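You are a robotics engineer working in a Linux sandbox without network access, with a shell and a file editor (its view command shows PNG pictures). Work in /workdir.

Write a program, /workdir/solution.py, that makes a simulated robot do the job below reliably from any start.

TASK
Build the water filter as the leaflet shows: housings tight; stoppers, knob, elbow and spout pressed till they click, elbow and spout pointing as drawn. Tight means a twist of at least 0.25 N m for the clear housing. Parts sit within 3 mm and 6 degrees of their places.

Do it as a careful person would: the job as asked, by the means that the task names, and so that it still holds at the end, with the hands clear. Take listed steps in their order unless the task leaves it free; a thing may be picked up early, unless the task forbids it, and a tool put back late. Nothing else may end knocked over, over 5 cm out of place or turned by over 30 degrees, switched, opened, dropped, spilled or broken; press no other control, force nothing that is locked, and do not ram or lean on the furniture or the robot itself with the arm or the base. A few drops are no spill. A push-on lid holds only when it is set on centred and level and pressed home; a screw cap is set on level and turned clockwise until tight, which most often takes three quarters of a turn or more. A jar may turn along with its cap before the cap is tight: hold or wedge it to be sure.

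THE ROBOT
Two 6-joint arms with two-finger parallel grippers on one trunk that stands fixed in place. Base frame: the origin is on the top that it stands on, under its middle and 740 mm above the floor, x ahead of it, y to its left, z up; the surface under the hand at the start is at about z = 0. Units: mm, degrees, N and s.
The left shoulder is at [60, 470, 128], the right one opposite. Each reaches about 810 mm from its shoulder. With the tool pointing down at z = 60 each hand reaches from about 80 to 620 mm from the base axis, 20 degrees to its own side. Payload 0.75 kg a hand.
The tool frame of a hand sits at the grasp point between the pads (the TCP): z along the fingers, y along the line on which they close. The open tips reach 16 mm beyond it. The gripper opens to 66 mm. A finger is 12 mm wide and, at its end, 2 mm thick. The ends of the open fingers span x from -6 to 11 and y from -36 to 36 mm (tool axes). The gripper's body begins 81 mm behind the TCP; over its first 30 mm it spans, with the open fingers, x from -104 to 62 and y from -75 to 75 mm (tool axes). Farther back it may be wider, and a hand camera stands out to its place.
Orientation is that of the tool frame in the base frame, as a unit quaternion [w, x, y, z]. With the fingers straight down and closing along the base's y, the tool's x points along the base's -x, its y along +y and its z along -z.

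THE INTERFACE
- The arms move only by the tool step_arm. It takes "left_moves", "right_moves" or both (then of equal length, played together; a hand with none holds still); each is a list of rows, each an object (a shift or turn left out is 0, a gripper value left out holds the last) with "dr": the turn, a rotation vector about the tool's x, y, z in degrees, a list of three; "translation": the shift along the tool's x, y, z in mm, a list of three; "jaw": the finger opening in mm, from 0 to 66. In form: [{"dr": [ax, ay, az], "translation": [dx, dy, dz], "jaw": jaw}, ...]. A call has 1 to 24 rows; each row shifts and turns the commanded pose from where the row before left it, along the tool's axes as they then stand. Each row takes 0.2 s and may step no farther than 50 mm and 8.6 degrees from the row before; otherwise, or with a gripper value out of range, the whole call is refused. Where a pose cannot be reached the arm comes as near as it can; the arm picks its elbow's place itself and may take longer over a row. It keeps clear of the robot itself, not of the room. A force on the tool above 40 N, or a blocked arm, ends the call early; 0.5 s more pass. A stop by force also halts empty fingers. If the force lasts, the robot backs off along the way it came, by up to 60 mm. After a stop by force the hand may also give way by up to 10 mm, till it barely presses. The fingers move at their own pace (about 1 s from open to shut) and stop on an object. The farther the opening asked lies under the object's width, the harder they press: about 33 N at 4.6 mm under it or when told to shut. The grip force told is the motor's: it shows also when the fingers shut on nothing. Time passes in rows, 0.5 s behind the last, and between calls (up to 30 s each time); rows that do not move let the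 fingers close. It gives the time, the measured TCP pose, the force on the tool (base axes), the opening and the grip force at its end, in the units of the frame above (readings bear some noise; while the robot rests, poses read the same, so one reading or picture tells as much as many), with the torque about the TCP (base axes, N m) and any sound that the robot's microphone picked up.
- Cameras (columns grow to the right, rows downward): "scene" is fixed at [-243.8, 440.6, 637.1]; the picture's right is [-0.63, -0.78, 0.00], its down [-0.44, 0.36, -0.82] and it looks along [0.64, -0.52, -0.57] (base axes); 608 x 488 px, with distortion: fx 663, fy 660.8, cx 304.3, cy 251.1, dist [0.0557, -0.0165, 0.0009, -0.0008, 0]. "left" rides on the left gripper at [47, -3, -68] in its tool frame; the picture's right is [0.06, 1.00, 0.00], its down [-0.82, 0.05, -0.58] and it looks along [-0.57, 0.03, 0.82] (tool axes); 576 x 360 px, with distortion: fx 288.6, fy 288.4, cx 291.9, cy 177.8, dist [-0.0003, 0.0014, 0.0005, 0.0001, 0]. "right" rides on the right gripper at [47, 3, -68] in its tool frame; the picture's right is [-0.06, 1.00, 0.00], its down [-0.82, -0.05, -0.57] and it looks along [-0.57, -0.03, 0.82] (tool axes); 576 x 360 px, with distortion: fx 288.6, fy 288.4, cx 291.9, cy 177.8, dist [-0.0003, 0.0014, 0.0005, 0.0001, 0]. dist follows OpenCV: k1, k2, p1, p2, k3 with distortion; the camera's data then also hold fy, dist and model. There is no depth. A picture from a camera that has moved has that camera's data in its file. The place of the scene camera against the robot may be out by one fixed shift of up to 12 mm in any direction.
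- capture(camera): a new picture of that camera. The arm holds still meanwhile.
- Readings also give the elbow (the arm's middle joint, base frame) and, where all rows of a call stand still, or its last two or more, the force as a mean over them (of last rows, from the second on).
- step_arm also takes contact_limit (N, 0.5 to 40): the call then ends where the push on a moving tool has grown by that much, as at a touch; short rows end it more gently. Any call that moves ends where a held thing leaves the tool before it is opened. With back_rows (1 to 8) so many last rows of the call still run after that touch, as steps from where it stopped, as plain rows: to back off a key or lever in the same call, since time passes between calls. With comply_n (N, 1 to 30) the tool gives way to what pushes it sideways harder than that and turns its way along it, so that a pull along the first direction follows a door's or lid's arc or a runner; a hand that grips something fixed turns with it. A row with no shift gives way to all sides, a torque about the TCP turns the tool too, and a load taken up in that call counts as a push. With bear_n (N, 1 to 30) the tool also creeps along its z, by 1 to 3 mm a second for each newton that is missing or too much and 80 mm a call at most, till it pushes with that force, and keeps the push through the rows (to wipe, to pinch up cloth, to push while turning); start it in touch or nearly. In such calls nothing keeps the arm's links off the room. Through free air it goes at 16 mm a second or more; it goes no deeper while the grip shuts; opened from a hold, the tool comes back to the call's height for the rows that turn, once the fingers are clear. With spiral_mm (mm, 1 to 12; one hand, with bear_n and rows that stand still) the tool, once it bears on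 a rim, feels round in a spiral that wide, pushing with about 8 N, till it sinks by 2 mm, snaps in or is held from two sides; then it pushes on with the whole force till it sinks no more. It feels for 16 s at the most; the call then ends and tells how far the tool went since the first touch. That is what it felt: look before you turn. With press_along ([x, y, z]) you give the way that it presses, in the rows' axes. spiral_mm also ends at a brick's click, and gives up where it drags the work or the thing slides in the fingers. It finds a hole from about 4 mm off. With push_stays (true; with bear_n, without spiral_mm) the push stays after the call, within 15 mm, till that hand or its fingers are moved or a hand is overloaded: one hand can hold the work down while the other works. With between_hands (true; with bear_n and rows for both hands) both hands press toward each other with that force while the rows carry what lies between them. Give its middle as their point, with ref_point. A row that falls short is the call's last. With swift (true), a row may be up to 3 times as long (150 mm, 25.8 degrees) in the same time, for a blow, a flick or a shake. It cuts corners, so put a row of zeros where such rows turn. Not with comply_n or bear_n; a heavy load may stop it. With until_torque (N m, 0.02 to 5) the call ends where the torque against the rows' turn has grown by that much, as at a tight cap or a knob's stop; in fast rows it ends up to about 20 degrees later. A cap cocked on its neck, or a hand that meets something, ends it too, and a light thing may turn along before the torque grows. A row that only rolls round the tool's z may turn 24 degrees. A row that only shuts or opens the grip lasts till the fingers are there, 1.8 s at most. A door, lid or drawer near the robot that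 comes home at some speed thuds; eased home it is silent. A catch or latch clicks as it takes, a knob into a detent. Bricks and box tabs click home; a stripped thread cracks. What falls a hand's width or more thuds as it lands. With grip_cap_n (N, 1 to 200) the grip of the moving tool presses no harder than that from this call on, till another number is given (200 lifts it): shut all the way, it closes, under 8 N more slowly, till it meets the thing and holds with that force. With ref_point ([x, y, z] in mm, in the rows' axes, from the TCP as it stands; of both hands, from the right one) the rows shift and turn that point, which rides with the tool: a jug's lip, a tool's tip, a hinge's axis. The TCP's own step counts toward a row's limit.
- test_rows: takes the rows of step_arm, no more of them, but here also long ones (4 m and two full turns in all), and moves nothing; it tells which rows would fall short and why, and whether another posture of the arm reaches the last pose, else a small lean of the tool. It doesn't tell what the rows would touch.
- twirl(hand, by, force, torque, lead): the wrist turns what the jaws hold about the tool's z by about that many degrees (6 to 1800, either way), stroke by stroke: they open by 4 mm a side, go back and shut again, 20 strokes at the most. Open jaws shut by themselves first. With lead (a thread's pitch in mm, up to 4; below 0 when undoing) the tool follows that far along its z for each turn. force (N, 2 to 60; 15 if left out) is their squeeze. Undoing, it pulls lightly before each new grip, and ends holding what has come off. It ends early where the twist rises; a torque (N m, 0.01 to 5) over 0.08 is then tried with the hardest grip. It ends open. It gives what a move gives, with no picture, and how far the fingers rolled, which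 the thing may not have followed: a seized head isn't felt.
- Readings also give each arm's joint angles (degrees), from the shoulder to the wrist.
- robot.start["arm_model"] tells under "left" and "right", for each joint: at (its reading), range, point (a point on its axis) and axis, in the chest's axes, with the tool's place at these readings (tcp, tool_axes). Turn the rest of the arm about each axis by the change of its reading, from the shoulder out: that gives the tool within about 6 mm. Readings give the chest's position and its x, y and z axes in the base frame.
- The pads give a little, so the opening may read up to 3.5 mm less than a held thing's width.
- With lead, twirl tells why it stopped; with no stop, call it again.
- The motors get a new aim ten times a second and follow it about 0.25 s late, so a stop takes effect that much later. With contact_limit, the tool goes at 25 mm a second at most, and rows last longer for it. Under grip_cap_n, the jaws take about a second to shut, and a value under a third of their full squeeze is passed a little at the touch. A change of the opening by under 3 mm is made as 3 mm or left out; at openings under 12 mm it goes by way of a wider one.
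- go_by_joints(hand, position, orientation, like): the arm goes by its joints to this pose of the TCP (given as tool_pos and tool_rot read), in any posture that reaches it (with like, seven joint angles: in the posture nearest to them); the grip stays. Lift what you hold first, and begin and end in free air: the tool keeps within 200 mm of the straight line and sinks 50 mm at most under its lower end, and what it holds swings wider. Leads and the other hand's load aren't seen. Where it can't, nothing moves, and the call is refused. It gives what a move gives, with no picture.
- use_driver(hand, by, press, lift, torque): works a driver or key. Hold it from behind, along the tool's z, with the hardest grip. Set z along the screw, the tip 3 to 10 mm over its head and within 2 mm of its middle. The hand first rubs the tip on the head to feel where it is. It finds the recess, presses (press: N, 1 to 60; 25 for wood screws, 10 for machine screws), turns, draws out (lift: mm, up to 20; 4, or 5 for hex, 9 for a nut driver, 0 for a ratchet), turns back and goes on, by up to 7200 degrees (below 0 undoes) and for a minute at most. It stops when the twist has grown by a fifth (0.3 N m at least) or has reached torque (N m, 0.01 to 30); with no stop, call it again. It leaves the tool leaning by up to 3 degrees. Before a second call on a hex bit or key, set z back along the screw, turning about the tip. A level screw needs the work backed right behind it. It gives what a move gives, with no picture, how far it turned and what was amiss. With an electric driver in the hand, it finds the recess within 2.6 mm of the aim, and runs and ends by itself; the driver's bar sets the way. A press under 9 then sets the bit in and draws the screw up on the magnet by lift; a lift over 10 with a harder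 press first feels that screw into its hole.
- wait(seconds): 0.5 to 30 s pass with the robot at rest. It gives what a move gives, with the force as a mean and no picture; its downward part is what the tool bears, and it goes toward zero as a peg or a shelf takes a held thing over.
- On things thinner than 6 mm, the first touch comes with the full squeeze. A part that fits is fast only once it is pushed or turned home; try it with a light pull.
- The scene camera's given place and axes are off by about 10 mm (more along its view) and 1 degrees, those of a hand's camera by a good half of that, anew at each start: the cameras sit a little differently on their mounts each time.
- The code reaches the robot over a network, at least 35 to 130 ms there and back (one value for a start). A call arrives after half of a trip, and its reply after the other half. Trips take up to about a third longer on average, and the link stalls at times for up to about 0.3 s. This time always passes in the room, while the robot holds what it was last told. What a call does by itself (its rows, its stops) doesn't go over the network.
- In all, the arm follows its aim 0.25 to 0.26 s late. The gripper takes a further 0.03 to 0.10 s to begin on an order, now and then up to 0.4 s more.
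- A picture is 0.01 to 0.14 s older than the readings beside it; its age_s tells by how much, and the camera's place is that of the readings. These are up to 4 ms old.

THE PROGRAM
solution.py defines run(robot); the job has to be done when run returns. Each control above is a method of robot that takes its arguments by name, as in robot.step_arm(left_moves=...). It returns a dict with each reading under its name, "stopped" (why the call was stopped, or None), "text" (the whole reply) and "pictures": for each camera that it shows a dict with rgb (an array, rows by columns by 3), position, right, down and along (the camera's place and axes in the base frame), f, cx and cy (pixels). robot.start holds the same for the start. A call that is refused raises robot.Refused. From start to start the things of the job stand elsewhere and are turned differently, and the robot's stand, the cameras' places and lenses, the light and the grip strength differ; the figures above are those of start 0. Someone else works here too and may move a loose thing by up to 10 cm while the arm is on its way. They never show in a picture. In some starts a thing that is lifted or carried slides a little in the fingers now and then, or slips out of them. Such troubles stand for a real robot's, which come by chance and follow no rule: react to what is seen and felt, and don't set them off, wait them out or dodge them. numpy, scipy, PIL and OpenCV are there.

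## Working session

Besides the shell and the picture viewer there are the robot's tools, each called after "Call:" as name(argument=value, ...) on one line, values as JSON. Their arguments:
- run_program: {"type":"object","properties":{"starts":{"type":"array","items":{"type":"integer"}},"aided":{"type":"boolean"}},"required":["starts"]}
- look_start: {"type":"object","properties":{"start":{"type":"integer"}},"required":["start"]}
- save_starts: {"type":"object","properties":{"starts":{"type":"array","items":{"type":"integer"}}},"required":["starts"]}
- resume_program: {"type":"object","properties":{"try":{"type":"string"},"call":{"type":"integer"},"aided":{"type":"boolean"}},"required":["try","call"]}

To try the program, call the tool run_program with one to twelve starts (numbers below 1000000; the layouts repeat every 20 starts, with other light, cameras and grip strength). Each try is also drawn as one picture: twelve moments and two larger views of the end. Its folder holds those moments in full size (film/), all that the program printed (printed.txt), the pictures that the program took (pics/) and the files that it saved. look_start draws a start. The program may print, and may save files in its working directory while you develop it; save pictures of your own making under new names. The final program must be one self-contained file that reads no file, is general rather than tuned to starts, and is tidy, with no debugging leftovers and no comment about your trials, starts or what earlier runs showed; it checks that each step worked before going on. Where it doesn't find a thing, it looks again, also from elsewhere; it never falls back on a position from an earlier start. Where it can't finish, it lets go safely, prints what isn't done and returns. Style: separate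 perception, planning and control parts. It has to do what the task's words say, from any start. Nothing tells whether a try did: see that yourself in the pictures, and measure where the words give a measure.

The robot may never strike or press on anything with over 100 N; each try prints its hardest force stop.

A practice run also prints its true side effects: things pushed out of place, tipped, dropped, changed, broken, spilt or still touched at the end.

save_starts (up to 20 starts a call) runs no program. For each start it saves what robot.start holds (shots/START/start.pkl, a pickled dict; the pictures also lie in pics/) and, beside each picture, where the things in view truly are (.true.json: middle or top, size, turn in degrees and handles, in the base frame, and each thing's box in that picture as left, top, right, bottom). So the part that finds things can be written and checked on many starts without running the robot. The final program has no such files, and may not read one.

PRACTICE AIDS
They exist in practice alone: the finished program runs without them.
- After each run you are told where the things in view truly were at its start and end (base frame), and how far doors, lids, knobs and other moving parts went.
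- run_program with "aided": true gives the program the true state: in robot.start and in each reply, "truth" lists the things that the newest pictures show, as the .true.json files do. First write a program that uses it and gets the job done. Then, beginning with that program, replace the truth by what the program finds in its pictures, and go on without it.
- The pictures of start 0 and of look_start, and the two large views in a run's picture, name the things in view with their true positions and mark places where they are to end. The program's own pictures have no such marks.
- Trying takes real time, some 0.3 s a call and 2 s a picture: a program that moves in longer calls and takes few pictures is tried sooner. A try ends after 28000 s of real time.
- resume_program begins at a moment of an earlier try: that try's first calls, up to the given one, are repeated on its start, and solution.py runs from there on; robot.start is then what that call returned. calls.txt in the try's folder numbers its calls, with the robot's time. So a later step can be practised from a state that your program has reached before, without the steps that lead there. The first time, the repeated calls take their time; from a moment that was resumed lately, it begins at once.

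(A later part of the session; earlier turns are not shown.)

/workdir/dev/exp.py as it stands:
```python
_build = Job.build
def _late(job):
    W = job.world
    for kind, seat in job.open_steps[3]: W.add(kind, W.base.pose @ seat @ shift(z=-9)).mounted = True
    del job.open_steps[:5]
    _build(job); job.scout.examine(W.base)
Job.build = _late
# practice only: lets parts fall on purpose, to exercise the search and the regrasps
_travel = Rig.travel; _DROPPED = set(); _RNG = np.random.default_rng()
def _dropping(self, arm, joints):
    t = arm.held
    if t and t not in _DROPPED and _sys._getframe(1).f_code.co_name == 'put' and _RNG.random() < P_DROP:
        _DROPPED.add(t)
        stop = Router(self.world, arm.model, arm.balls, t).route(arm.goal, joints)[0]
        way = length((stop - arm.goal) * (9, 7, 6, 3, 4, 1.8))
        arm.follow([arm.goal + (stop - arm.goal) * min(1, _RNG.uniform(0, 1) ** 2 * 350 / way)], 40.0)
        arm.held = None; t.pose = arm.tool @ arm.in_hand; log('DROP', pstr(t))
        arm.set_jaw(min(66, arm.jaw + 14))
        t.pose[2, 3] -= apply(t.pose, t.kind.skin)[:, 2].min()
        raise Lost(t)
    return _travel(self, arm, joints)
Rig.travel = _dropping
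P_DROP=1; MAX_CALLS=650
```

View /workdir/view/a.jpg

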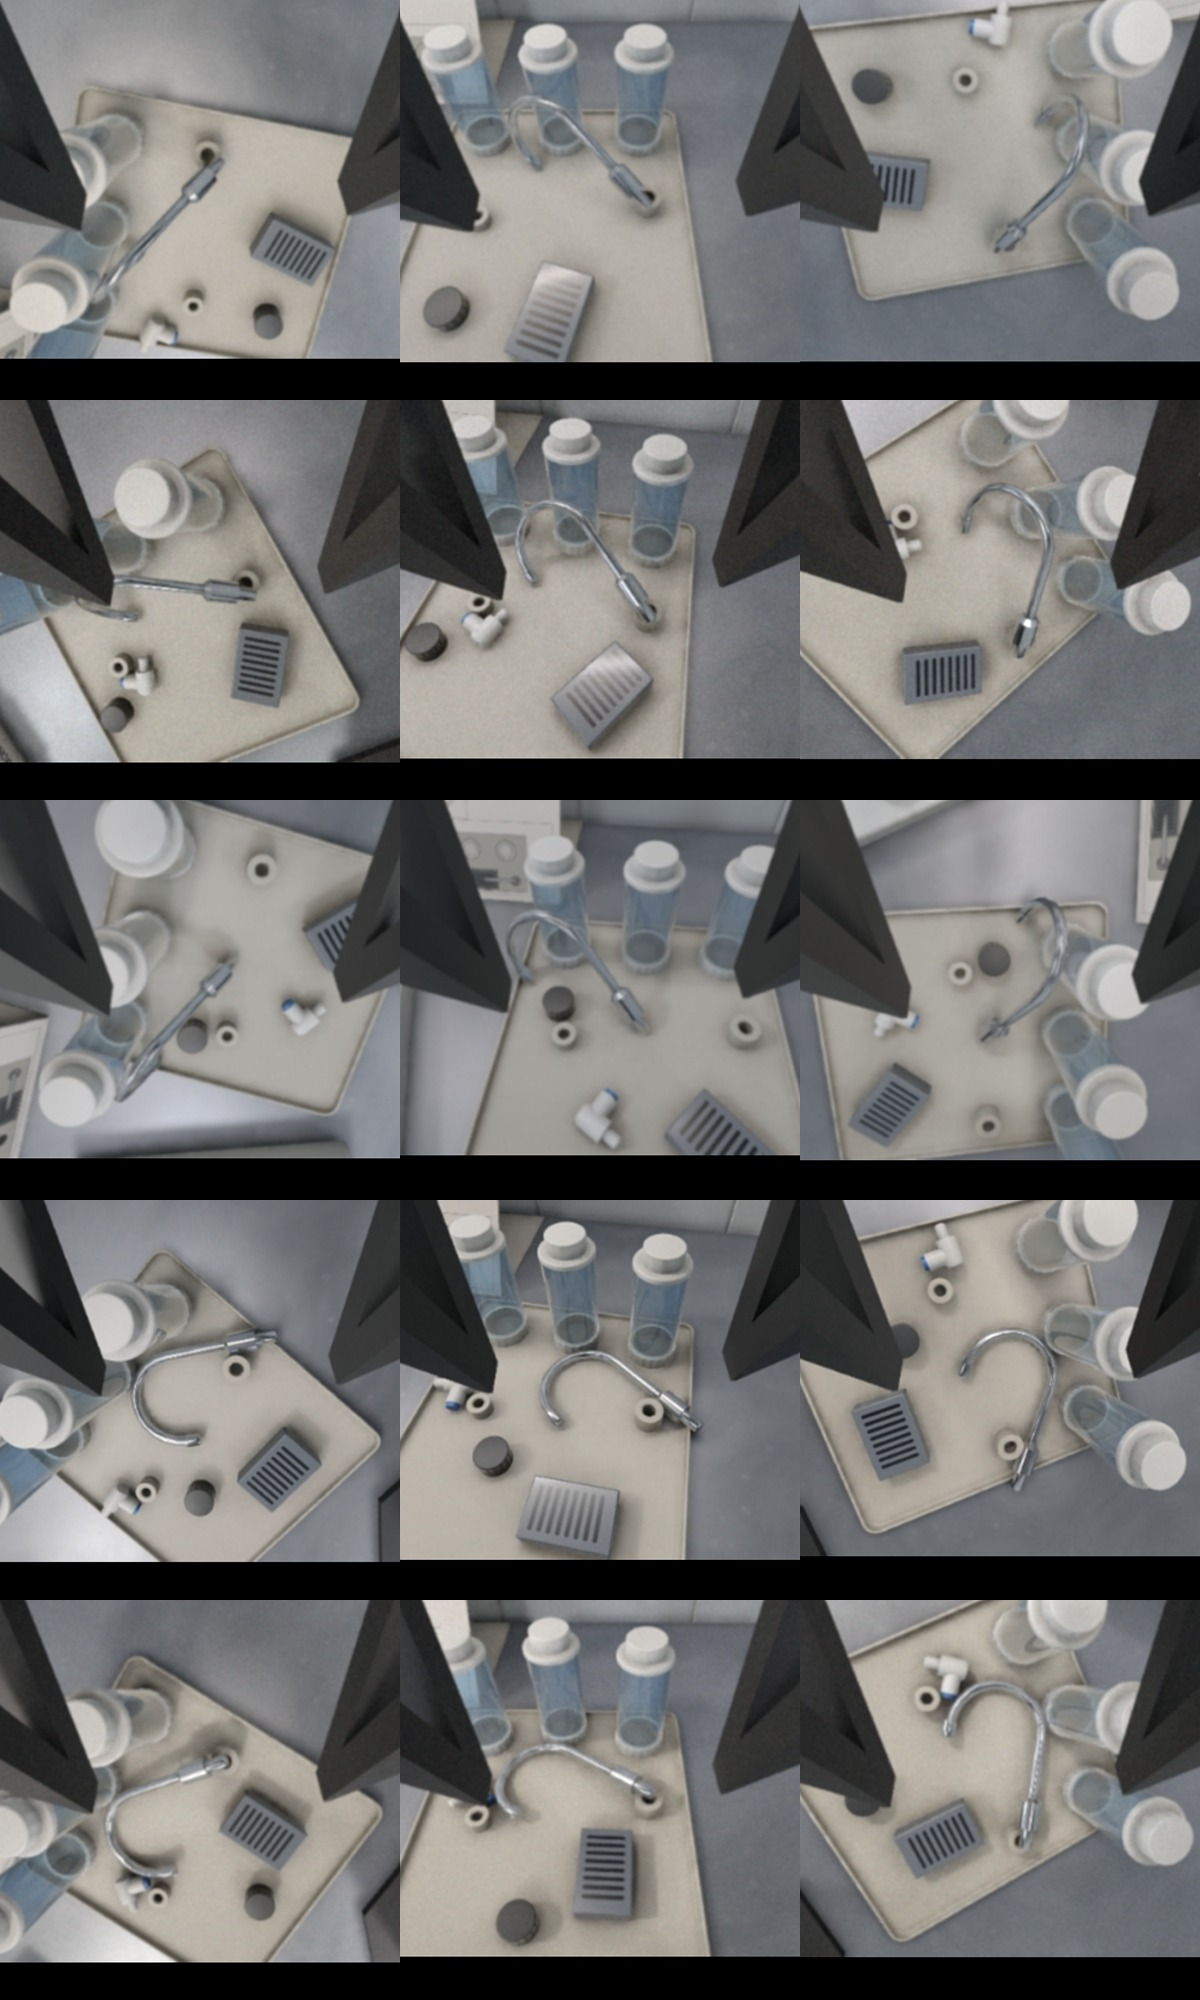

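```bash
cd /workdir && cp dev/exp.py dev/exp_last.py && : > dev/exp.py && ls -la src dev | head -80 && wc -l src/*.py && df -h /workdir | tail -1 && ls runs | tail -20
```

```text
dev:
total 604
drwxr-xr-x 3 agent agent   4096 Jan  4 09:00 .
drwxr-xr-x 9 agent agent   4096 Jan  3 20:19 ..
drwxr-xr-x 2 agent agent   4096 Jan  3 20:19 __pycache__
-rw-r--r-- 1 agent agent    262 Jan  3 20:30 build.py
-rw-r--r-- 1 agent agent   1317 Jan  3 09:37 dry.py
-rw-r--r-- 1 agent agent   4952 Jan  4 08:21 env.py
-rw-r--r-- 1 agent agent      0 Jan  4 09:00 exp.py
-rw-r--r-- 1 agent agent   1224 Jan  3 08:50 exp010.py
-rw-r--r-- 1 agent agent   1410 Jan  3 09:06 exp014.py
-rw-r--r-- 1 agent agent    960 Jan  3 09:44 exp017.py
-rw-r--r-- 1 agent agent    532 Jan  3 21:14 exp_askew.py
-rw-r--r-- 1 agent agent    856 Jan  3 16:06 exp_drop.py
-rw-r--r-- 1 agent agent     97 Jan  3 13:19 exp_hous.py
-rw-r--r-- 1 agent agent   1123 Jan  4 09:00 exp_last.py
-rw-r--r-- 1 agent agent    214 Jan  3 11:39 exp_late.py
-rw-r--r-- 1 agent agent    481 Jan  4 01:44 exp_spout.py
-rw-r--r-- 1 agent agent 121603 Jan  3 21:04 fallback034.py
-rw-r--r-- 1 agent agent 129025 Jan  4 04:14 fallback046.py
-rw-r--r-- 1 agent agent 129430 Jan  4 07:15 fallback048.py
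-rw-r--r-- 1 agent agent   2182 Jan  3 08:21 fitbase.py
-rw-r--r-- 1 agent agent   1728 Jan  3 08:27 fitfinger.py
-rw-r--r-- 1 agent agent   2305 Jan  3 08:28 fitfinger2.py
-rw-r--r-- 1 agent agent   1953 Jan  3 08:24 fitkin.py
-rw-r--r-- 1 agent agent   1424 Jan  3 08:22 fitkin2.py
-rw-r--r-- 1 agent agent   1788 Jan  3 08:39 geo.py
-rw-r--r-- 1 agent agent   3034 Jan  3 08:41 geo11.pkl
-rw-r--r-- 1 agent agent    379 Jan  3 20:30 header.txt
-rw-r--r-- 1 agent agent   1204 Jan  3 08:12 kin0.py
-rw-r--r-- 1 agent agent    349 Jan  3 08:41 lay.py
-rw-r--r-- 1 agent agent   2181 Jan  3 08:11 lib0.py
-rw-r--r-- 1 agent agent    918 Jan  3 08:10 mont.py
-rw-r--r-- 1 agent agent    400 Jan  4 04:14 pics.py
-rw-r--r-- 1 agent agent   1392 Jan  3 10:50 plan0.py
-rw-r--r-- 1 agent agent    943 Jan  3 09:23 plan1.py
-rw-r--r-- 1 agent agent   1386 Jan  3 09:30 plan2.py
-rw-r--r-- 1 agent agent   7491 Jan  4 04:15 rec.py
-rw-r--r-- 1 agent agent   1287 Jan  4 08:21 refind.py
-rw-r--r-- 1 agent agent    901 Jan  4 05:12 replan.py
-rw-r--r-- 1 agent agent   2355 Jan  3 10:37 replay.py
-rw-r--r-- 1 agent agent    203 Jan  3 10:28 rp.sh
-rw-r--r-- 1 agent agent   3288 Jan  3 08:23 sfm.py
-rw-r--r-- 1 agent agent    380 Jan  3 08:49 short.py
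-rw-r--r-- 1 agent agent    347 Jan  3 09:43 show.py
-rw-r--r-- 1 agent agent    444 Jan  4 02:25 spout_snaps.pkl
-rw-r--r-- 1 agent agent    221 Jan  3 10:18 stub.py
-rw-r--r-- 1 agent agent    172 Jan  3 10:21 sub.py
-rw-r--r-- 1 agent agent    502 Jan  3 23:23 t1.py
-rw-r--r-- 1 agent agent   1363 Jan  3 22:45 t2.py
-rw-r--r-- 1 agent agent    707 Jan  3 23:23 t3.py
-rw-r--r-- 1 agent agent   1206 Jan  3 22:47 t4.py
-rw-r--r-- 1 agent agent    260 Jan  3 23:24 t5.py
-rw-r--r-- 1 agent agent   5593 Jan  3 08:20 trk0.py
-rw-r--r-- 1 agent agent   1347 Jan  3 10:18 tw.py
-rw-r--r-- 1 agent agent   4671 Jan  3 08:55 x0.py
-rw-r--r-- 1 agent agent   2294 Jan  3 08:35 x1.py
-rw-r--r-- 1 agent agent   8103 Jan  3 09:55 x2.py

src:
total 164
drwxr-xr-x 2 agent agent  4096 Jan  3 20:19 .
drwxr-xr-x 9 agent agent  4096 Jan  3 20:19 ..
-rw-r--r-- 1 agent agent  2532 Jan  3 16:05 a_geometry.py
-rw-r--r-- 1 agent agent  9348 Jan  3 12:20 b_shapes.py
-rw-r--r-- 1 agent agent  9618 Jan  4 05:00 c_parts.py
-rw-r--r-- 1 agent agent  4711 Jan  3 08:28 d_kinematics.py
-rw-r--r-- 1 agent agent 15675 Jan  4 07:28 e_vision.py
-rw-r--r-- 1 agent agent  5229 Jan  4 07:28 f_calibration.py
-rw-r--r-- 1 agent agent 11287 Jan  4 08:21 g_finder.py
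-rw-r--r-- 1 agent agent  8271 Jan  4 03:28 h_world.py
-rw-r--r-- 1 agent agent 19931 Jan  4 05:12 i_planner.py
-rw-r--r-- 1 agent agent  7414 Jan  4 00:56 k_arm.py
-rw-r--r-- 1 agent agent  2705 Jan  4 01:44 l_rig.py
-rw-r--r-- 1 agent agent  9095 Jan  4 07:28 m_scout.py
-rw-r--r-- 1 agent agent 16519 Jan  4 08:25 n_handler.py
-rw-r--r-- 1 agent agent  7862 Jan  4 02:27 o_job.py
    99 src/a_geometry.py
   202 src/b_shapes.py
   158 src/c_parts.py
   100 src/d_kinematics.py
   300 src/e_vision.py
   103 src/f_calibration.py
   200 src/g_finder.py
   170 src/h_world.py
   368 src/i_planner.py
   161 src/k_arm.py
    69 src/l_rig.py
   188 src/m_scout.py
   337 src/n_handler.py
   180 src/o_job.py
  2635 total
/dev/vda        252G  4.6G   77G   6% /
048_start216
049_start199
049_start213
049_start215
050_start199
050_start213
050_start215
050_start222
050_start225
050_start229
050_start238
050_start239
051_start121
051_start122
051_start123
051_start126
051_start129
051_start131
051_start132
051_start140
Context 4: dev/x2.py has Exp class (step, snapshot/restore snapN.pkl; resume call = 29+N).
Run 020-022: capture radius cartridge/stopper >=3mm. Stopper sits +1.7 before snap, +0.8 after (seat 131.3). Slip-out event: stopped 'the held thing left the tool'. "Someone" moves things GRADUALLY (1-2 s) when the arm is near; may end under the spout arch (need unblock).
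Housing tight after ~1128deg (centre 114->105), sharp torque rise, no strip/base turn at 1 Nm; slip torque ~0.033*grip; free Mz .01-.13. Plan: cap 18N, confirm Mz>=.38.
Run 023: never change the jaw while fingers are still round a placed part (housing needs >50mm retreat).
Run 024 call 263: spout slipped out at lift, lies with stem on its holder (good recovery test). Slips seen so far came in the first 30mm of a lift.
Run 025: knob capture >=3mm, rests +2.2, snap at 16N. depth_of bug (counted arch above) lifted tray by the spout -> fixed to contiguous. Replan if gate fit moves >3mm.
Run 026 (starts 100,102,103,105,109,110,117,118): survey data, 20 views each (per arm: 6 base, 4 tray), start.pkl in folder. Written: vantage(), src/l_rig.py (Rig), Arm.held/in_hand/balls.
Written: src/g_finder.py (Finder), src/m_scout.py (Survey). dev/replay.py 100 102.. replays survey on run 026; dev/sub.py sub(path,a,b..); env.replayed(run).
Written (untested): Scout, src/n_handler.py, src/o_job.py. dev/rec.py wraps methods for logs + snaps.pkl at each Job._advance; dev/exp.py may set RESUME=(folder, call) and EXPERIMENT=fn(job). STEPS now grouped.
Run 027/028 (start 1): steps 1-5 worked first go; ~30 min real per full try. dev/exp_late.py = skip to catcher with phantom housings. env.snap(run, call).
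Runs of one call are PARALLEL (3 starts same time as 1). Run 029/030: spout slips in tube grip at 20N -> low grip on collar works. Late steps OK on 0,1,3,8.
```

```bash
cd /workdir && cat dev/header.txt dev/build.py && cat src/n_handler.py src/o_job.py
```

```text
"""Builds the water filter of the leaflet with two soft arms and their hand cameras.

Perception fits the known shapes of the kit to the edges in the pictures, and calibrates both arms on
them at each start. Planning keeps a model of the table and chooses arms, grasps, regrasps and paths.
Control does one move at a time and looks, feels and listens whether it has worked.
"""

import glob,sys
head=open('/workdir/dev/header.txt').read()
text=head+''.join(open(f).read() for f in sorted(glob.glob('/workdir/src/*.py')))
open('/workdir/solution.py','w').write(text); compile(text,'solution.py','exec'); print(len(text.splitlines()),'lines')


# =============================================================================
# Control, part three: taking, setting, pressing and screwing.
# =============================================================================

PRESS_FORCES = (12, 17, 22, 26, 30, 33, 36, 38, 38, 38)
PECKS = [(0, 0), (0, 0), (2.5, 0), (-2.5, 0), (0, 2.5), (0, -2.5)]
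RUN_DOWN_GRIP, TIGHTENING_GRIP = 13.0, 26.0
STIFF, TIGHT = 0.22, 0.38
TWIST_PER_DEGREE = 0.15


class Handler:
    """Does the planned moves. It looks and feels at each stage, and raises a Failure where one has not worked."""

    def __init__(self, rig, planner):
        self.rig, self.world, self.planner = rig, rig.world, planner

    def take(self, move):
        """Grips the part and lifts it free."""
        arm = self._grip(move)
        if move.thing.clicked:
            self._release(arm, arm.hold)
            raise Failure(f"the {move.thing.kind.name} is fast already")
        pose = arm.tool @ arm.in_hand
        way = pose[:3, 2] if pose[2, 2] > 0.98 else UP
        try:
            arm.glide(shift(*(move.source.depth + HOVER) * way) @ arm.model.tool(arm.goal), 8.0)
        except Stopped:
            self.let_go(arm)
            raise
        return arm

    def _grip(self, move):
        thing, pinch, arm = move.thing, move.hold.pinch, self._stand_off(move)
        fit = track(Fitter([arm.look()], thing.kind.solids, self.world.blockers(thing)), thing.kind, move.start)
        if fit.count > 25 and quality(thing.kind, fit) < LIKELY:
            raise Lost(thing)
        thing.pose = nearest_twin(thing.kind, fit.pose, move.start)
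        if apart(thing.kind, thing.pose, move.start) > 4:
            thing.sure = False
            raise Failure(f"the {thing.kind.name} has moved")
        if not thing.mounted and thing.pose[2, 2] < 0.9:
            thing.pose[2, 3] += 0.7 * self.world.sunk(thing.kind, thing.pose)
        arm.work = thing
        self._reach(arm, thing.pose @ move.hold.tool)
        arm.set_jaw(0 if pinch.grips else pinch.width, thing.kind.grip)
        if not -4 < arm.jaw - pinch.width < 1:
            thing.sure = False
            self._release(arm, move.hold)
            raise Failure(f"the fingers have missed the {thing.kind.name} or caught something with it")
        in_hand = inverse(arm.tool) @ thing.pose
        in_hand[1, 3] = inverse(move.hold.tool)[1, 3]
        arm.held, arm.hold = thing, copy.copy(move.hold)
        arm.hold.tool = inverse(in_hand)
        return arm

    def _stand_off(self, move):
        arm = self.rig.use(move.side)
        self.rig.approach(arm, move.start @ move.hold.tool @ shift(z=-move.hold.retreat), move.hold.pinch.opening)
        return arm

    @staticmethod
    def _reach(arm, tool):
        """Lines the hand up and goes in along the fingers."""
        arm.settle(tool @ shift(z=min((inverse(tool) @ arm.tool)[2, 3] + 6, 0)), sideways=1.2, upward=3.0)
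        arm.glide(tool @ shift(z=-5), 8.0)
        arm.settle(tool, sideways=1.0, tries=4)

    @staticmethod
    def _release(arm, hold):
        arm.held = None
        arm.set_jaw(hold.pinch.opening)
        for lean in grid_of((0, -4, 4), (0, -4, 4), [0]):
            with contextlib.suppress(NoWay):
                return arm.glide(arm.tool @ shift(z=-hold.retreat) @ turn(*lean), 10.0)
        raise NoWay(f"the {arm.side} hand cannot draw back")

    def put(self, arm, move, press=False):
        """Sets the held part in its place, presses it if asked and if the grasp allows, and lets go."""
        thing, hover = move.thing, shift(z=move.place.depth + HOVER)
        self.rig.travel(arm, arm.joints_for(hover @ move.end @ arm.hold.tool))
        for peck in PECKS:
            target = self._aim(arm, move)
            if self._lower(arm, shift(*peck) @ target, move.place) or thing.clicked:
                break
            arm.glide(hover @ shift(z=-self._height(arm, target)) @ arm.tool, 8.0, learn=0.0)
        else:
            raise Stopped(f"the {thing.kind.name} does not go in")
        if press and arm.hold.pinch.presses and self._point(arm, move, target):
            self._press(arm, target @ arm.hold.tool)
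        if not thing.kind.drop:
            arm.ease()
        thing.pose = self.world.at_rest(CATCHER, target) if thing.kind is CATCHER else target
        self._release(arm, arm.hold)
        self._look_back(arm, thing)

    def let_go(self, arm):
        """Lowers the held part where it is until something bears it, and lets go."""
        thing, pose = arm.held, arm.tool @ arm.in_hand
        skin = apply(pose, thing.kind.skin)
        height = max(0.0, (skin[:, 2] - self.world.floor(skin)).min())
        place = Place(shift(z=-height) @ pose, depth=height)
        if not thing.clicked:
            with contextlib.suppress(Failure):
                self._lower(arm, place.pose, place)
        thing.pose, thing.sure = arm.tool @ arm.in_hand, False
        self._release(arm, arm.hold)

    def _look_back(self, arm, thing):
        fit = track(Fitter([arm.look()], thing.kind.solids, self.world.blockers(thing)), thing.kind, thing.pose)
        thing.sure = quality(thing.kind, fit) > FOUND and apart(thing.kind, fit.pose, thing.pose) < 2.5
        if thing.sure:
            thing.pose = fit.pose

    def _aim(self, arm, move):
        """Looks at the held part and its socket, and gives the pose that the part is to reach."""
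        view = arm.look()
        if not self._regard(arm, view) and move.place.sockets:
            raise NoWay(f"the {move.thing.kind.name} can't be made out in the fingers")
        target = self._find_seat([view], move.place.sockets, move.end, move.thing)
        tools = (shift(z=move.thing.kind.drop + 2) @ target @ arm.hold.tool)[None]
        joints = arm.joints_for(np.vstack([tools, tools @ shift(z=-arm.hold.retreat)]))
        if arm_gaps(self.world, arm.model, joints, hand_balls(arm.jaw), move.thing, False).min() < -3:
            raise NoWay(f"the {move.thing.kind.name} has shifted too far in the fingers")
        return target

    @staticmethod
    def _regard(arm, view):
        """Measures how the held part sits in the fingers, and tells whether that could be seen."""
        fit = track_in_hand(view, 0.0 if arm.hold.pinch.steers else 3.0)
        seen = quality(arm.held.kind, fit) > LIKELY
        if seen:
            arm.hold.tool = inverse(nearest_twin(arm.held.kind, fit.pose, view.tool @ arm.in_hand)) @ view.tool
        return seen

    def _find_seat(self, views, sockets, seat, held=None):
        """The pose of a seat as these views show it. It keeps track of the base, which can slide."""
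        change = np.eye(4)
        for socket in sockets:
            guess, solids = change @ socket.pose, socket.kind.solids
            if socket.kind in TRAYS:
                solids = [solid for solid in solids if solid not in TRAY_SOLIDS]
            fit = track_socket(Fitter(views, solids, self.world.blockers(socket, held)), guess, seat)
            if quality(socket.kind, fit) > FOUND:
                change = fit.pose @ inverse(socket.pose)
            elif socket.kind is BASE and fit.count > 80 and quality(BASE, fit) < LIKELY:
                raise Lost(socket)
            if socket.kind is BASE:
                slid = self.world.at_rest(BASE, change @ socket.pose) @ inverse(socket.pose)
                self.world.move(socket, slid @ socket.pose)
                seat[:], change = slid @ seat, change @ inverse(slid)
        return change @ seat

    @staticmethod
    def _height(arm, target):
        return (arm.tool @ arm.in_hand)[2, 3] - target[2, 3]

    def _lower(self, arm, target, place):
        """Lowers the held part in short steps, and tells whether it has come down to its place.

        A stem that is half way in counts as down: if it is jammed, drawing it out would lift the tray or base.
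        On a rack it is not pushed without need, lest it jam or click there.
        """
        kind, tool, foot = arm.held.kind, target @ arm.hold.tool, arm.in_hand[:3, 3]
        height = max(place.depth, kind.drop) + 6
        if self._height(arm, target) < height:
            arm.glide(shift(z=height + 4 - self._height(arm, target)) @ arm.tool, 8.0)
        arm.settle(shift(z=height) @ tool, foot, upward=2.5)
        while height > kind.drop and self._height(arm, target) < height + 5:
            height = max(kind.drop, height - (15 if 24 < height < place.depth - 16 else 4))
            arm.glide(shift(z=height) @ tool, 8.0, learn=0.3 * (height > min(place.depth - 2, 20)))
        if kind.drop:
            return self._height(arm, target) < kind.drop + 7
        if place.is_rack and self._height(arm, target) < 3:
            self._regard(arm, arm.look())
            return length((arm.tool @ arm.in_hand - target)[:3, 3]) < 7
        for force in [4.0] + [7.0] * 6:
            height = self._height(arm, target)
            arm.bear(shift(z=height) @ tool, -force * UP, foot)
            if force > 4 and not -3 < self._height(arm, target) < height - 1.2:
                break
        if abs(self._height(arm, target) - kind.clicks) > 2.5:
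            self._regard(arm, arm.look())
        height, play = self._height(arm, target) - kind.clicks, 3 if place.sockets else 6
        return -play - 6 * kind.clicks < height < max(play, kind.clicks * min(place.depth / 2 - 1, 7))

    def _point(self, arm, move, target):
        """Turns the held part in its socket until it points the way of the target, and tells whether it does."""
        if arm.hold.pinch.steers or not arm.held.kind.symmetry:
            return True
        for tolerance in (1.2, 1.5, 2.0, 2.0):
            roll = self._roll(arm, move, target)
            if roll is None or abs(roll) < tolerance or arm.held.clicked:
                return roll is not None
            arm.hold.tool = turn(z=-roll) @ arm.hold.tool
            arm.bear(shift(z=self._height(arm, target)) @ target @ arm.hold.tool, -3 * UP, arm.in_hand[:3, 3])
        return False

    def _roll(self, arm, move, target):
        """How far the held part points off, if that can be seen. Only the other hand can see the spout's arch."""
        thing, off = arm.held, inverse(target) @ arm.tool @ arm.in_hand
        if thing.kind is SPOUT:
            with self.rig.holding_still(arm):
                views = self.rig.views_of(apply(target, SPOUT.skin), 230)
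                target = self._find_seat(views, move.place.sockets, move.end, thing)
                fitter = Fitter(views, SPOUT.solids, self.world.blockers(thing))
        else:
            fitter = Fitter([arm.look()], thing.kind.solids, in_hand=True)
        fit = track_roll(fitter, thing.kind, target @ off)
        return turn_of(inverse(target) @ fit.pose)[2] if quality(thing.kind, fit) > FOUND else None

    @staticmethod
    def _press(arm, tool):
        """Pushes straight down the part's axis, harder and harder, until there is a click."""
        foot = arm.in_hand[:3, 3]
        start = apply(arm.tool, foot)
        for force in PRESS_FORCES:
            sunk = start[2] - apply(arm.tool, foot)[2]
            if arm.work.clicked or sunk > 18 or length(arm.force) > 34:
                break
            with contextlib.suppress(Stopped):
                arm.bear(shift(*(start - sunk * UP - apply(tool, foot))) @ tool, -force * UP, foot)

    def press_home(self, thing):
        """Presses a part that stands loose in its socket."""
        with self._hand_at(self.planner.pressing_stance(thing)) as arm:
            self._press(arm, arm.tool)
            arm.ease()

    def steer(self, thing, seat):
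        """Turns a part that stands loose in its socket, so that it points the way of its seat."""
        with self._hand_at(self.planner.steering_stance(thing)) as arm:
            if not thing.clicked:
                thing.pose = shift(*(thing.pose - seat)[:3, 3]) @ seat
                arm.glide(thing.pose @ arm.hold.tool, 3.0, learn=0.0)

    @contextlib.contextmanager
    def _hand_at(self, move):
        """Has the fingers at a part that stays where it is. A second go at it is made another way."""
        self.planner.shun(move)
        arm = self._grip(move)
        arm.held = None
        try:
            yield arm
        finally:
            self._release(arm, arm.hold)
        self._look_back(arm, move.thing)

    def screw(self, thing, seat, angle):
        """Turns a housing clockwise by up to this angle, or back. It gives the angle where it got tight, if it did."""
        side, hold, first, stroke = self.planner.screw_stroke(thing)
        arm, first = self.rig.use(side), turn(z=first - stroke * (angle < 0))
        self.rig.approach(arm, shift(*thing.pose[:3, 3]) @ first @ hold.tool @ shift(z=-hold.retreat),
                          hold.pinch.opening)
        foot = shift(*self._find_seat([arm.look()], seat.sockets, seat.pose.copy())[:2, 3], thing.pose[2, 3])
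        screwing = Screwing(arm, hold, foot @ first, np.sign(angle), stroke)
        try:
            self._reach(arm, screwing.tool_at(0.0))
            while True:
                arm.set_jaw(0, RUN_DOWN_GRIP if angle > 0 else TIGHTENING_GRIP)
                if abs(arm.jaw - hold.pinch.width) > 4:
                    raise Lost(thing)
                screwing.make_stroke()
                if screwing.tight or screwing.turned >= abs(angle):
                    return screwing.turned if screwing.tight else None
                screwing.turn_back()
        finally:
            thing.pose = screwing.pose_at(screwing.yaw)
            self._release(arm, hold)


class Screwing:
    """The strokes of one hand on a housing. Yaw counts within a stroke; both it and turned grow in either sense.

    The base is loose and turns along at a twist not far above the wanted one. So the housing is run down
    with a grip that slips first, and the last of the twist is wound up in small steps.
    """

    def __init__(self, arm, hold, start, sense, stroke):
        self.arm, self.hold, self.start, self.sense, self.stroke = arm, hold, start, sense, stroke
        self.earlier, self.yaw, self.tight = 0.0, 0.0, False
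        self.free_twists = [0.1]

    @property
    def turned(self):
        return self.earlier + self.yaw

    @property
    def twist(self):
        """The twist beyond what is read while the housing runs freely."""
        return self.arm.moment[2] - np.median(self.free_twists)

    def pose_at(self, yaw):
        sunk = min(self.sense * (self.earlier + yaw) * THREAD_PITCH / 360, THREAD_LENGTH)
        return shift(z=-sunk) @ self.start @ turn(z=-self.sense * yaw)

    def tool_at(self, yaw):
        return self.pose_at(yaw) @ self.hold.tool

    def make_stroke(self):
        while self.yaw < self.stroke - 1 and not self.tight:
            try:
                self._turn_to(min(self.yaw + 84, self.stroke), **({"until_torque": STIFF} if self.sense > 0 else {}))
                stiff = self.twist > 0.7 * STIFF
                self.free_twists.append(min(self.arm.moment[2], STIFF))
            except Stiff:
                self.yaw -= turn_of(self.arm.tool @ inverse(self.tool_at(self.yaw)))[2]
                stiff = True
            if stiff:
                self._wind_up()

    def turn_back(self):
        self.arm.set_jaw(self.hold.pinch.opening + 3)
        poses = [self.pose_at(self.yaw) @ turn(z=self.sense * back) for back in np.linspace(0, self.yaw, 16)[1:]]
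        self.arm.follow(self.arm.joints_for(poses @ self.hold.tool))
        self.earlier, self.yaw = self.turned, 0.0
        self.arm.settle(self.tool_at(0.0), sideways=0.8, upward=3.0)

    def _turn_to(self, yaw, **options):
        way = np.linspace(self.yaw, yaw, 1 + int(np.ceil((yaw - self.yaw) / 7.1)))[1:]
        tools = shift(z=-self.sense) @ np.array([self.tool_at(step) for step in way])
        self.arm.follow(self.arm.joints_for(tools), 12.0, learn=0.0, **options)
        self.yaw = yaw

    def _wind_up(self):
        """The housing is tight once the twist is there, or stays near that while the base or the fingers slip."""
        self.arm.set_jaw(0, TIGHTENING_GRIP)
        twists = [0.0]
        while self.yaw < self.stroke + 2 and len(twists) < (8 if twists[-1] < STIFF / 2 else 14):
            self._turn_to(self.yaw + np.clip((1.1 * TIGHT - self.twist) / TWIST_PER_DEGREE, 1.0, 3.0))
            twists.append(self.twist)
            self.tight = twists[-1] > TIGHT or min(twists[-4:]) > 0.75 * TIGHT
            if self.tight:
                return
        self.arm.set_jaw(0, RUN_DOWN_GRIP)


# =============================================================================
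# The job: the leaflet's steps in their order, each checked before the next.
# =============================================================================

SETBACKS = 6
MOST_MOVES = 14
POINTING_TOLERANCES = (2.0, 2.5, 3.0, 4.0)
FULL_THREAD = 360 * THREAD_LENGTH / THREAD_PITCH
IN_ITS_SEAT, IN_ITS_SOCKET, ON_ITS_NECK = (2.6, 2.6, 5, 6), (6, 2.6, 7, 12), (9, 14, 10, 180)


def is_within(limits, thing, seat):
    """Whether a part is off a seat by less than these limits: sideways, upward, in tilt and in yaw."""
    miss = to_vector(inverse(seat) @ nearest_twin(thing.kind, thing.pose, seat))
    height = miss[2] - thing.kind.clicks
    return np.less([length(miss[:2]), max(height, -height / 2), length(miss[3:5]), abs(miss[5])], limits).all()


class Job:
    def __init__(self, robot):
        self.rig = Rig(robot)
        self.world = self.rig.world
        self.planner = Planner(self.world, self.rig.models)
        self.handler, self.scout = Handler(self.rig, self.planner), Scout(self.rig)
        self.open_steps = [list(step) for step in STEPS]

    def build(self):
        for step in self.open_steps:
            passes = len(step) + 1
            while step:
                try:
                    self._mount(*step[0])
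                    del step[0]
                except Failure as failure:
                    passes -= 1
                    if not passes:
                        raise GiveUp(str(failure)) from failure
                    step.append(step.pop(0))

    def _seat(self, kind, on_base):
        pose = self.world.base.pose @ on_base
        under = [thing for thing in self.world.all(*CARTRIDGES)
                 if kind is STOPPER and length((thing.pose - pose)[:2, 3]) < 10]
        return Place(pose @ kind.slant, [self.world.base] + under)

    def _mount(self, kind, on_base):
        """Brings a part of this kind to its seat and makes it fast, getting over setbacks on the way."""
        setbacks = 0
        for _ in range(MOST_MOVES):
            try:
                if self._advance(kind, on_base):
                    return
            except Failure as failure:
                self._recover(failure)
                setbacks += 3 if isinstance(failure, NoWay) else 1
                if setbacks >= SETBACKS:
                    raise
        raise Failure(f"the {kind.name} does not get to its seat")

    def _advance(self, kind, on_base):
        """Makes one move, and tells whether the seat is filled after it."""
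        for thing in self.world.loose(BASE, kind):
            if not thing.sure and not self.scout.examine(thing):
                raise Lost(thing)
        for tray in self.world.all(RACKS[kind][0]) if kind in RACKS else []:
            if not tray.sure:
                self.scout.examine(tray)
        thing = self._bring(kind, on_base)
        if thing is None:
            return False
        thing.mounted = True
        try:
            if kind is HOUSING:
                self._tighten(thing, on_base)
            elif kind.clicks:
                self._click(thing, on_base)
        except Failure:
            thing.mounted = thing.sure = self.world.base.sure = False
            raise
        return True

    def _bring(self, kind, on_base):
        """Moves a part to the seat or nearer to it. It gives the part that is in the seat, if any."""
        limits = ON_ITS_NECK if kind is HOUSING else IN_ITS_SOCKET if kind.clicks else IN_ITS_SEAT
        things, seat = self.world.loose(kind), self._seat(kind, on_base)
        for thing in list(things):
            if thing.clicked or is_within(limits, thing, self.world.base.pose @ on_base):
                return thing
            if any(is_within(limits, thing, other) for other in self.world.seats(kind)) and len(things) > 1:
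                things.remove(thing)
        move = self.planner.next_move(things, seat)
        final = move.place is seat
        try:
            self.handler.put(self.handler.take(move), move, press=final and kind.clicks)
        except Failure as failure:
            if not isinstance(failure, Lost):
                self.planner.shun(move)
            raise
        return move.thing if final and (move.thing.clicked or self._sits(move.thing, on_base)) else None

    def _sits(self, thing, on_base):
        """Whether the part is in its seat. In doubt it takes a closer look."""
        limits = IN_ITS_SOCKET if thing.kind.clicks else IN_ITS_SEAT
        if thing.sure and is_within(limits, thing, self.world.base.pose @ on_base):
            return True
        return is_within(limits, thing, self._inspect(thing, on_base))

    def _inspect(self, thing, on_base):
        """Looks at a part in its seat from three sides, and gives the seat's pose."""
        if not self.scout.examine(thing, [self.world.base.pose @ on_base]):
            raise Lost(thing)
        return self.world.base.pose @ on_base

    def _click(self, thing, on_base):
        """Presses a part until it has clicked. It can't be turned after that, so it is made to point right first."""
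        for tolerance in POINTING_TOLERANCES:
            if thing.clicked:
                break
            if thing.kind.symmetry and askew(thing, self._inspect(thing, on_base)) > tolerance:
                self.handler.steer(thing, self.world.base.pose @ on_base)
            else:
                self.handler.press_home(thing)
        if not thing.clicked:
            raise Failure(f"the {thing.kind.name} does not click")
        if thing.kind.symmetry and askew(thing, self._inspect(thing, on_base)) > 6:
            print(f"The {thing.kind.name} has clicked, but does not point as drawn.")

    def _tighten(self, thing, on_base):
        """Screws a housing down. One that binds too soon or never is unscrewed, to be set on anew."""
        turned = self.handler.screw(thing, self._seat(HOUSING, on_base), 1.6 * FULL_THREAD)
        if turned is not None:
            thing.sure = turned > 0.85 * FULL_THREAD
            if not thing.sure and not self.scout.examine(self.world.base):
                raise Lost(self.world.base)
            if self._sits(thing, shift(z=-THREAD_LENGTH) @ on_base):
                return
        self.handler.screw(thing, self._seat(HOUSING, on_base), -(turned or FULL_THREAD) - 90)
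        raise Failure("the housing does not run down its thread")

    def _recover(self, failure):
        """Finds what is lost and empties the hands. The trays are loose and may have been pushed."""
        for tray in self.world.all(*TRAYS):
            tray.sure = False
        for _ in range(4):
            try:
                if isinstance(failure, Lost):
                    failure.thing.sure = False
                    self.scout.search(failure.thing)
                return self._empty_hands()
            except Failure as another:
                failure = another
        raise GiveUp(str(failure))

    def _empty_hands(self):
        for arm in self.rig.arms.values():
            if arm.held and not arm.held.clicked:
                with contextlib.suppress(NoWay, Stopped):
                    self.handler.put(self.rig.use(arm.side), self.planner.set_aside(arm.held, arm.hold, arm.side))
            if arm.held:
                self.handler.let_go(arm)

    def stand_clear(self):
        for arm in 2 * list(self.rig.arms.values()):
            with contextlib.suppress(Failure):
                self._empty_hands()
                self.rig.park(arm)


def run(robot):
    job = Job(robot)
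    try:
        Survey(job.rig).run()
        job.build()
    except (GiveUp, Failure, robot.Refused) as reason:
        left = ", ".join(kind.name for step in job.open_steps for kind, _ in step)
        print(f"Stopped: {reason}. Not mounted: {left}.")
    finally:
        job.stand_clear()
```

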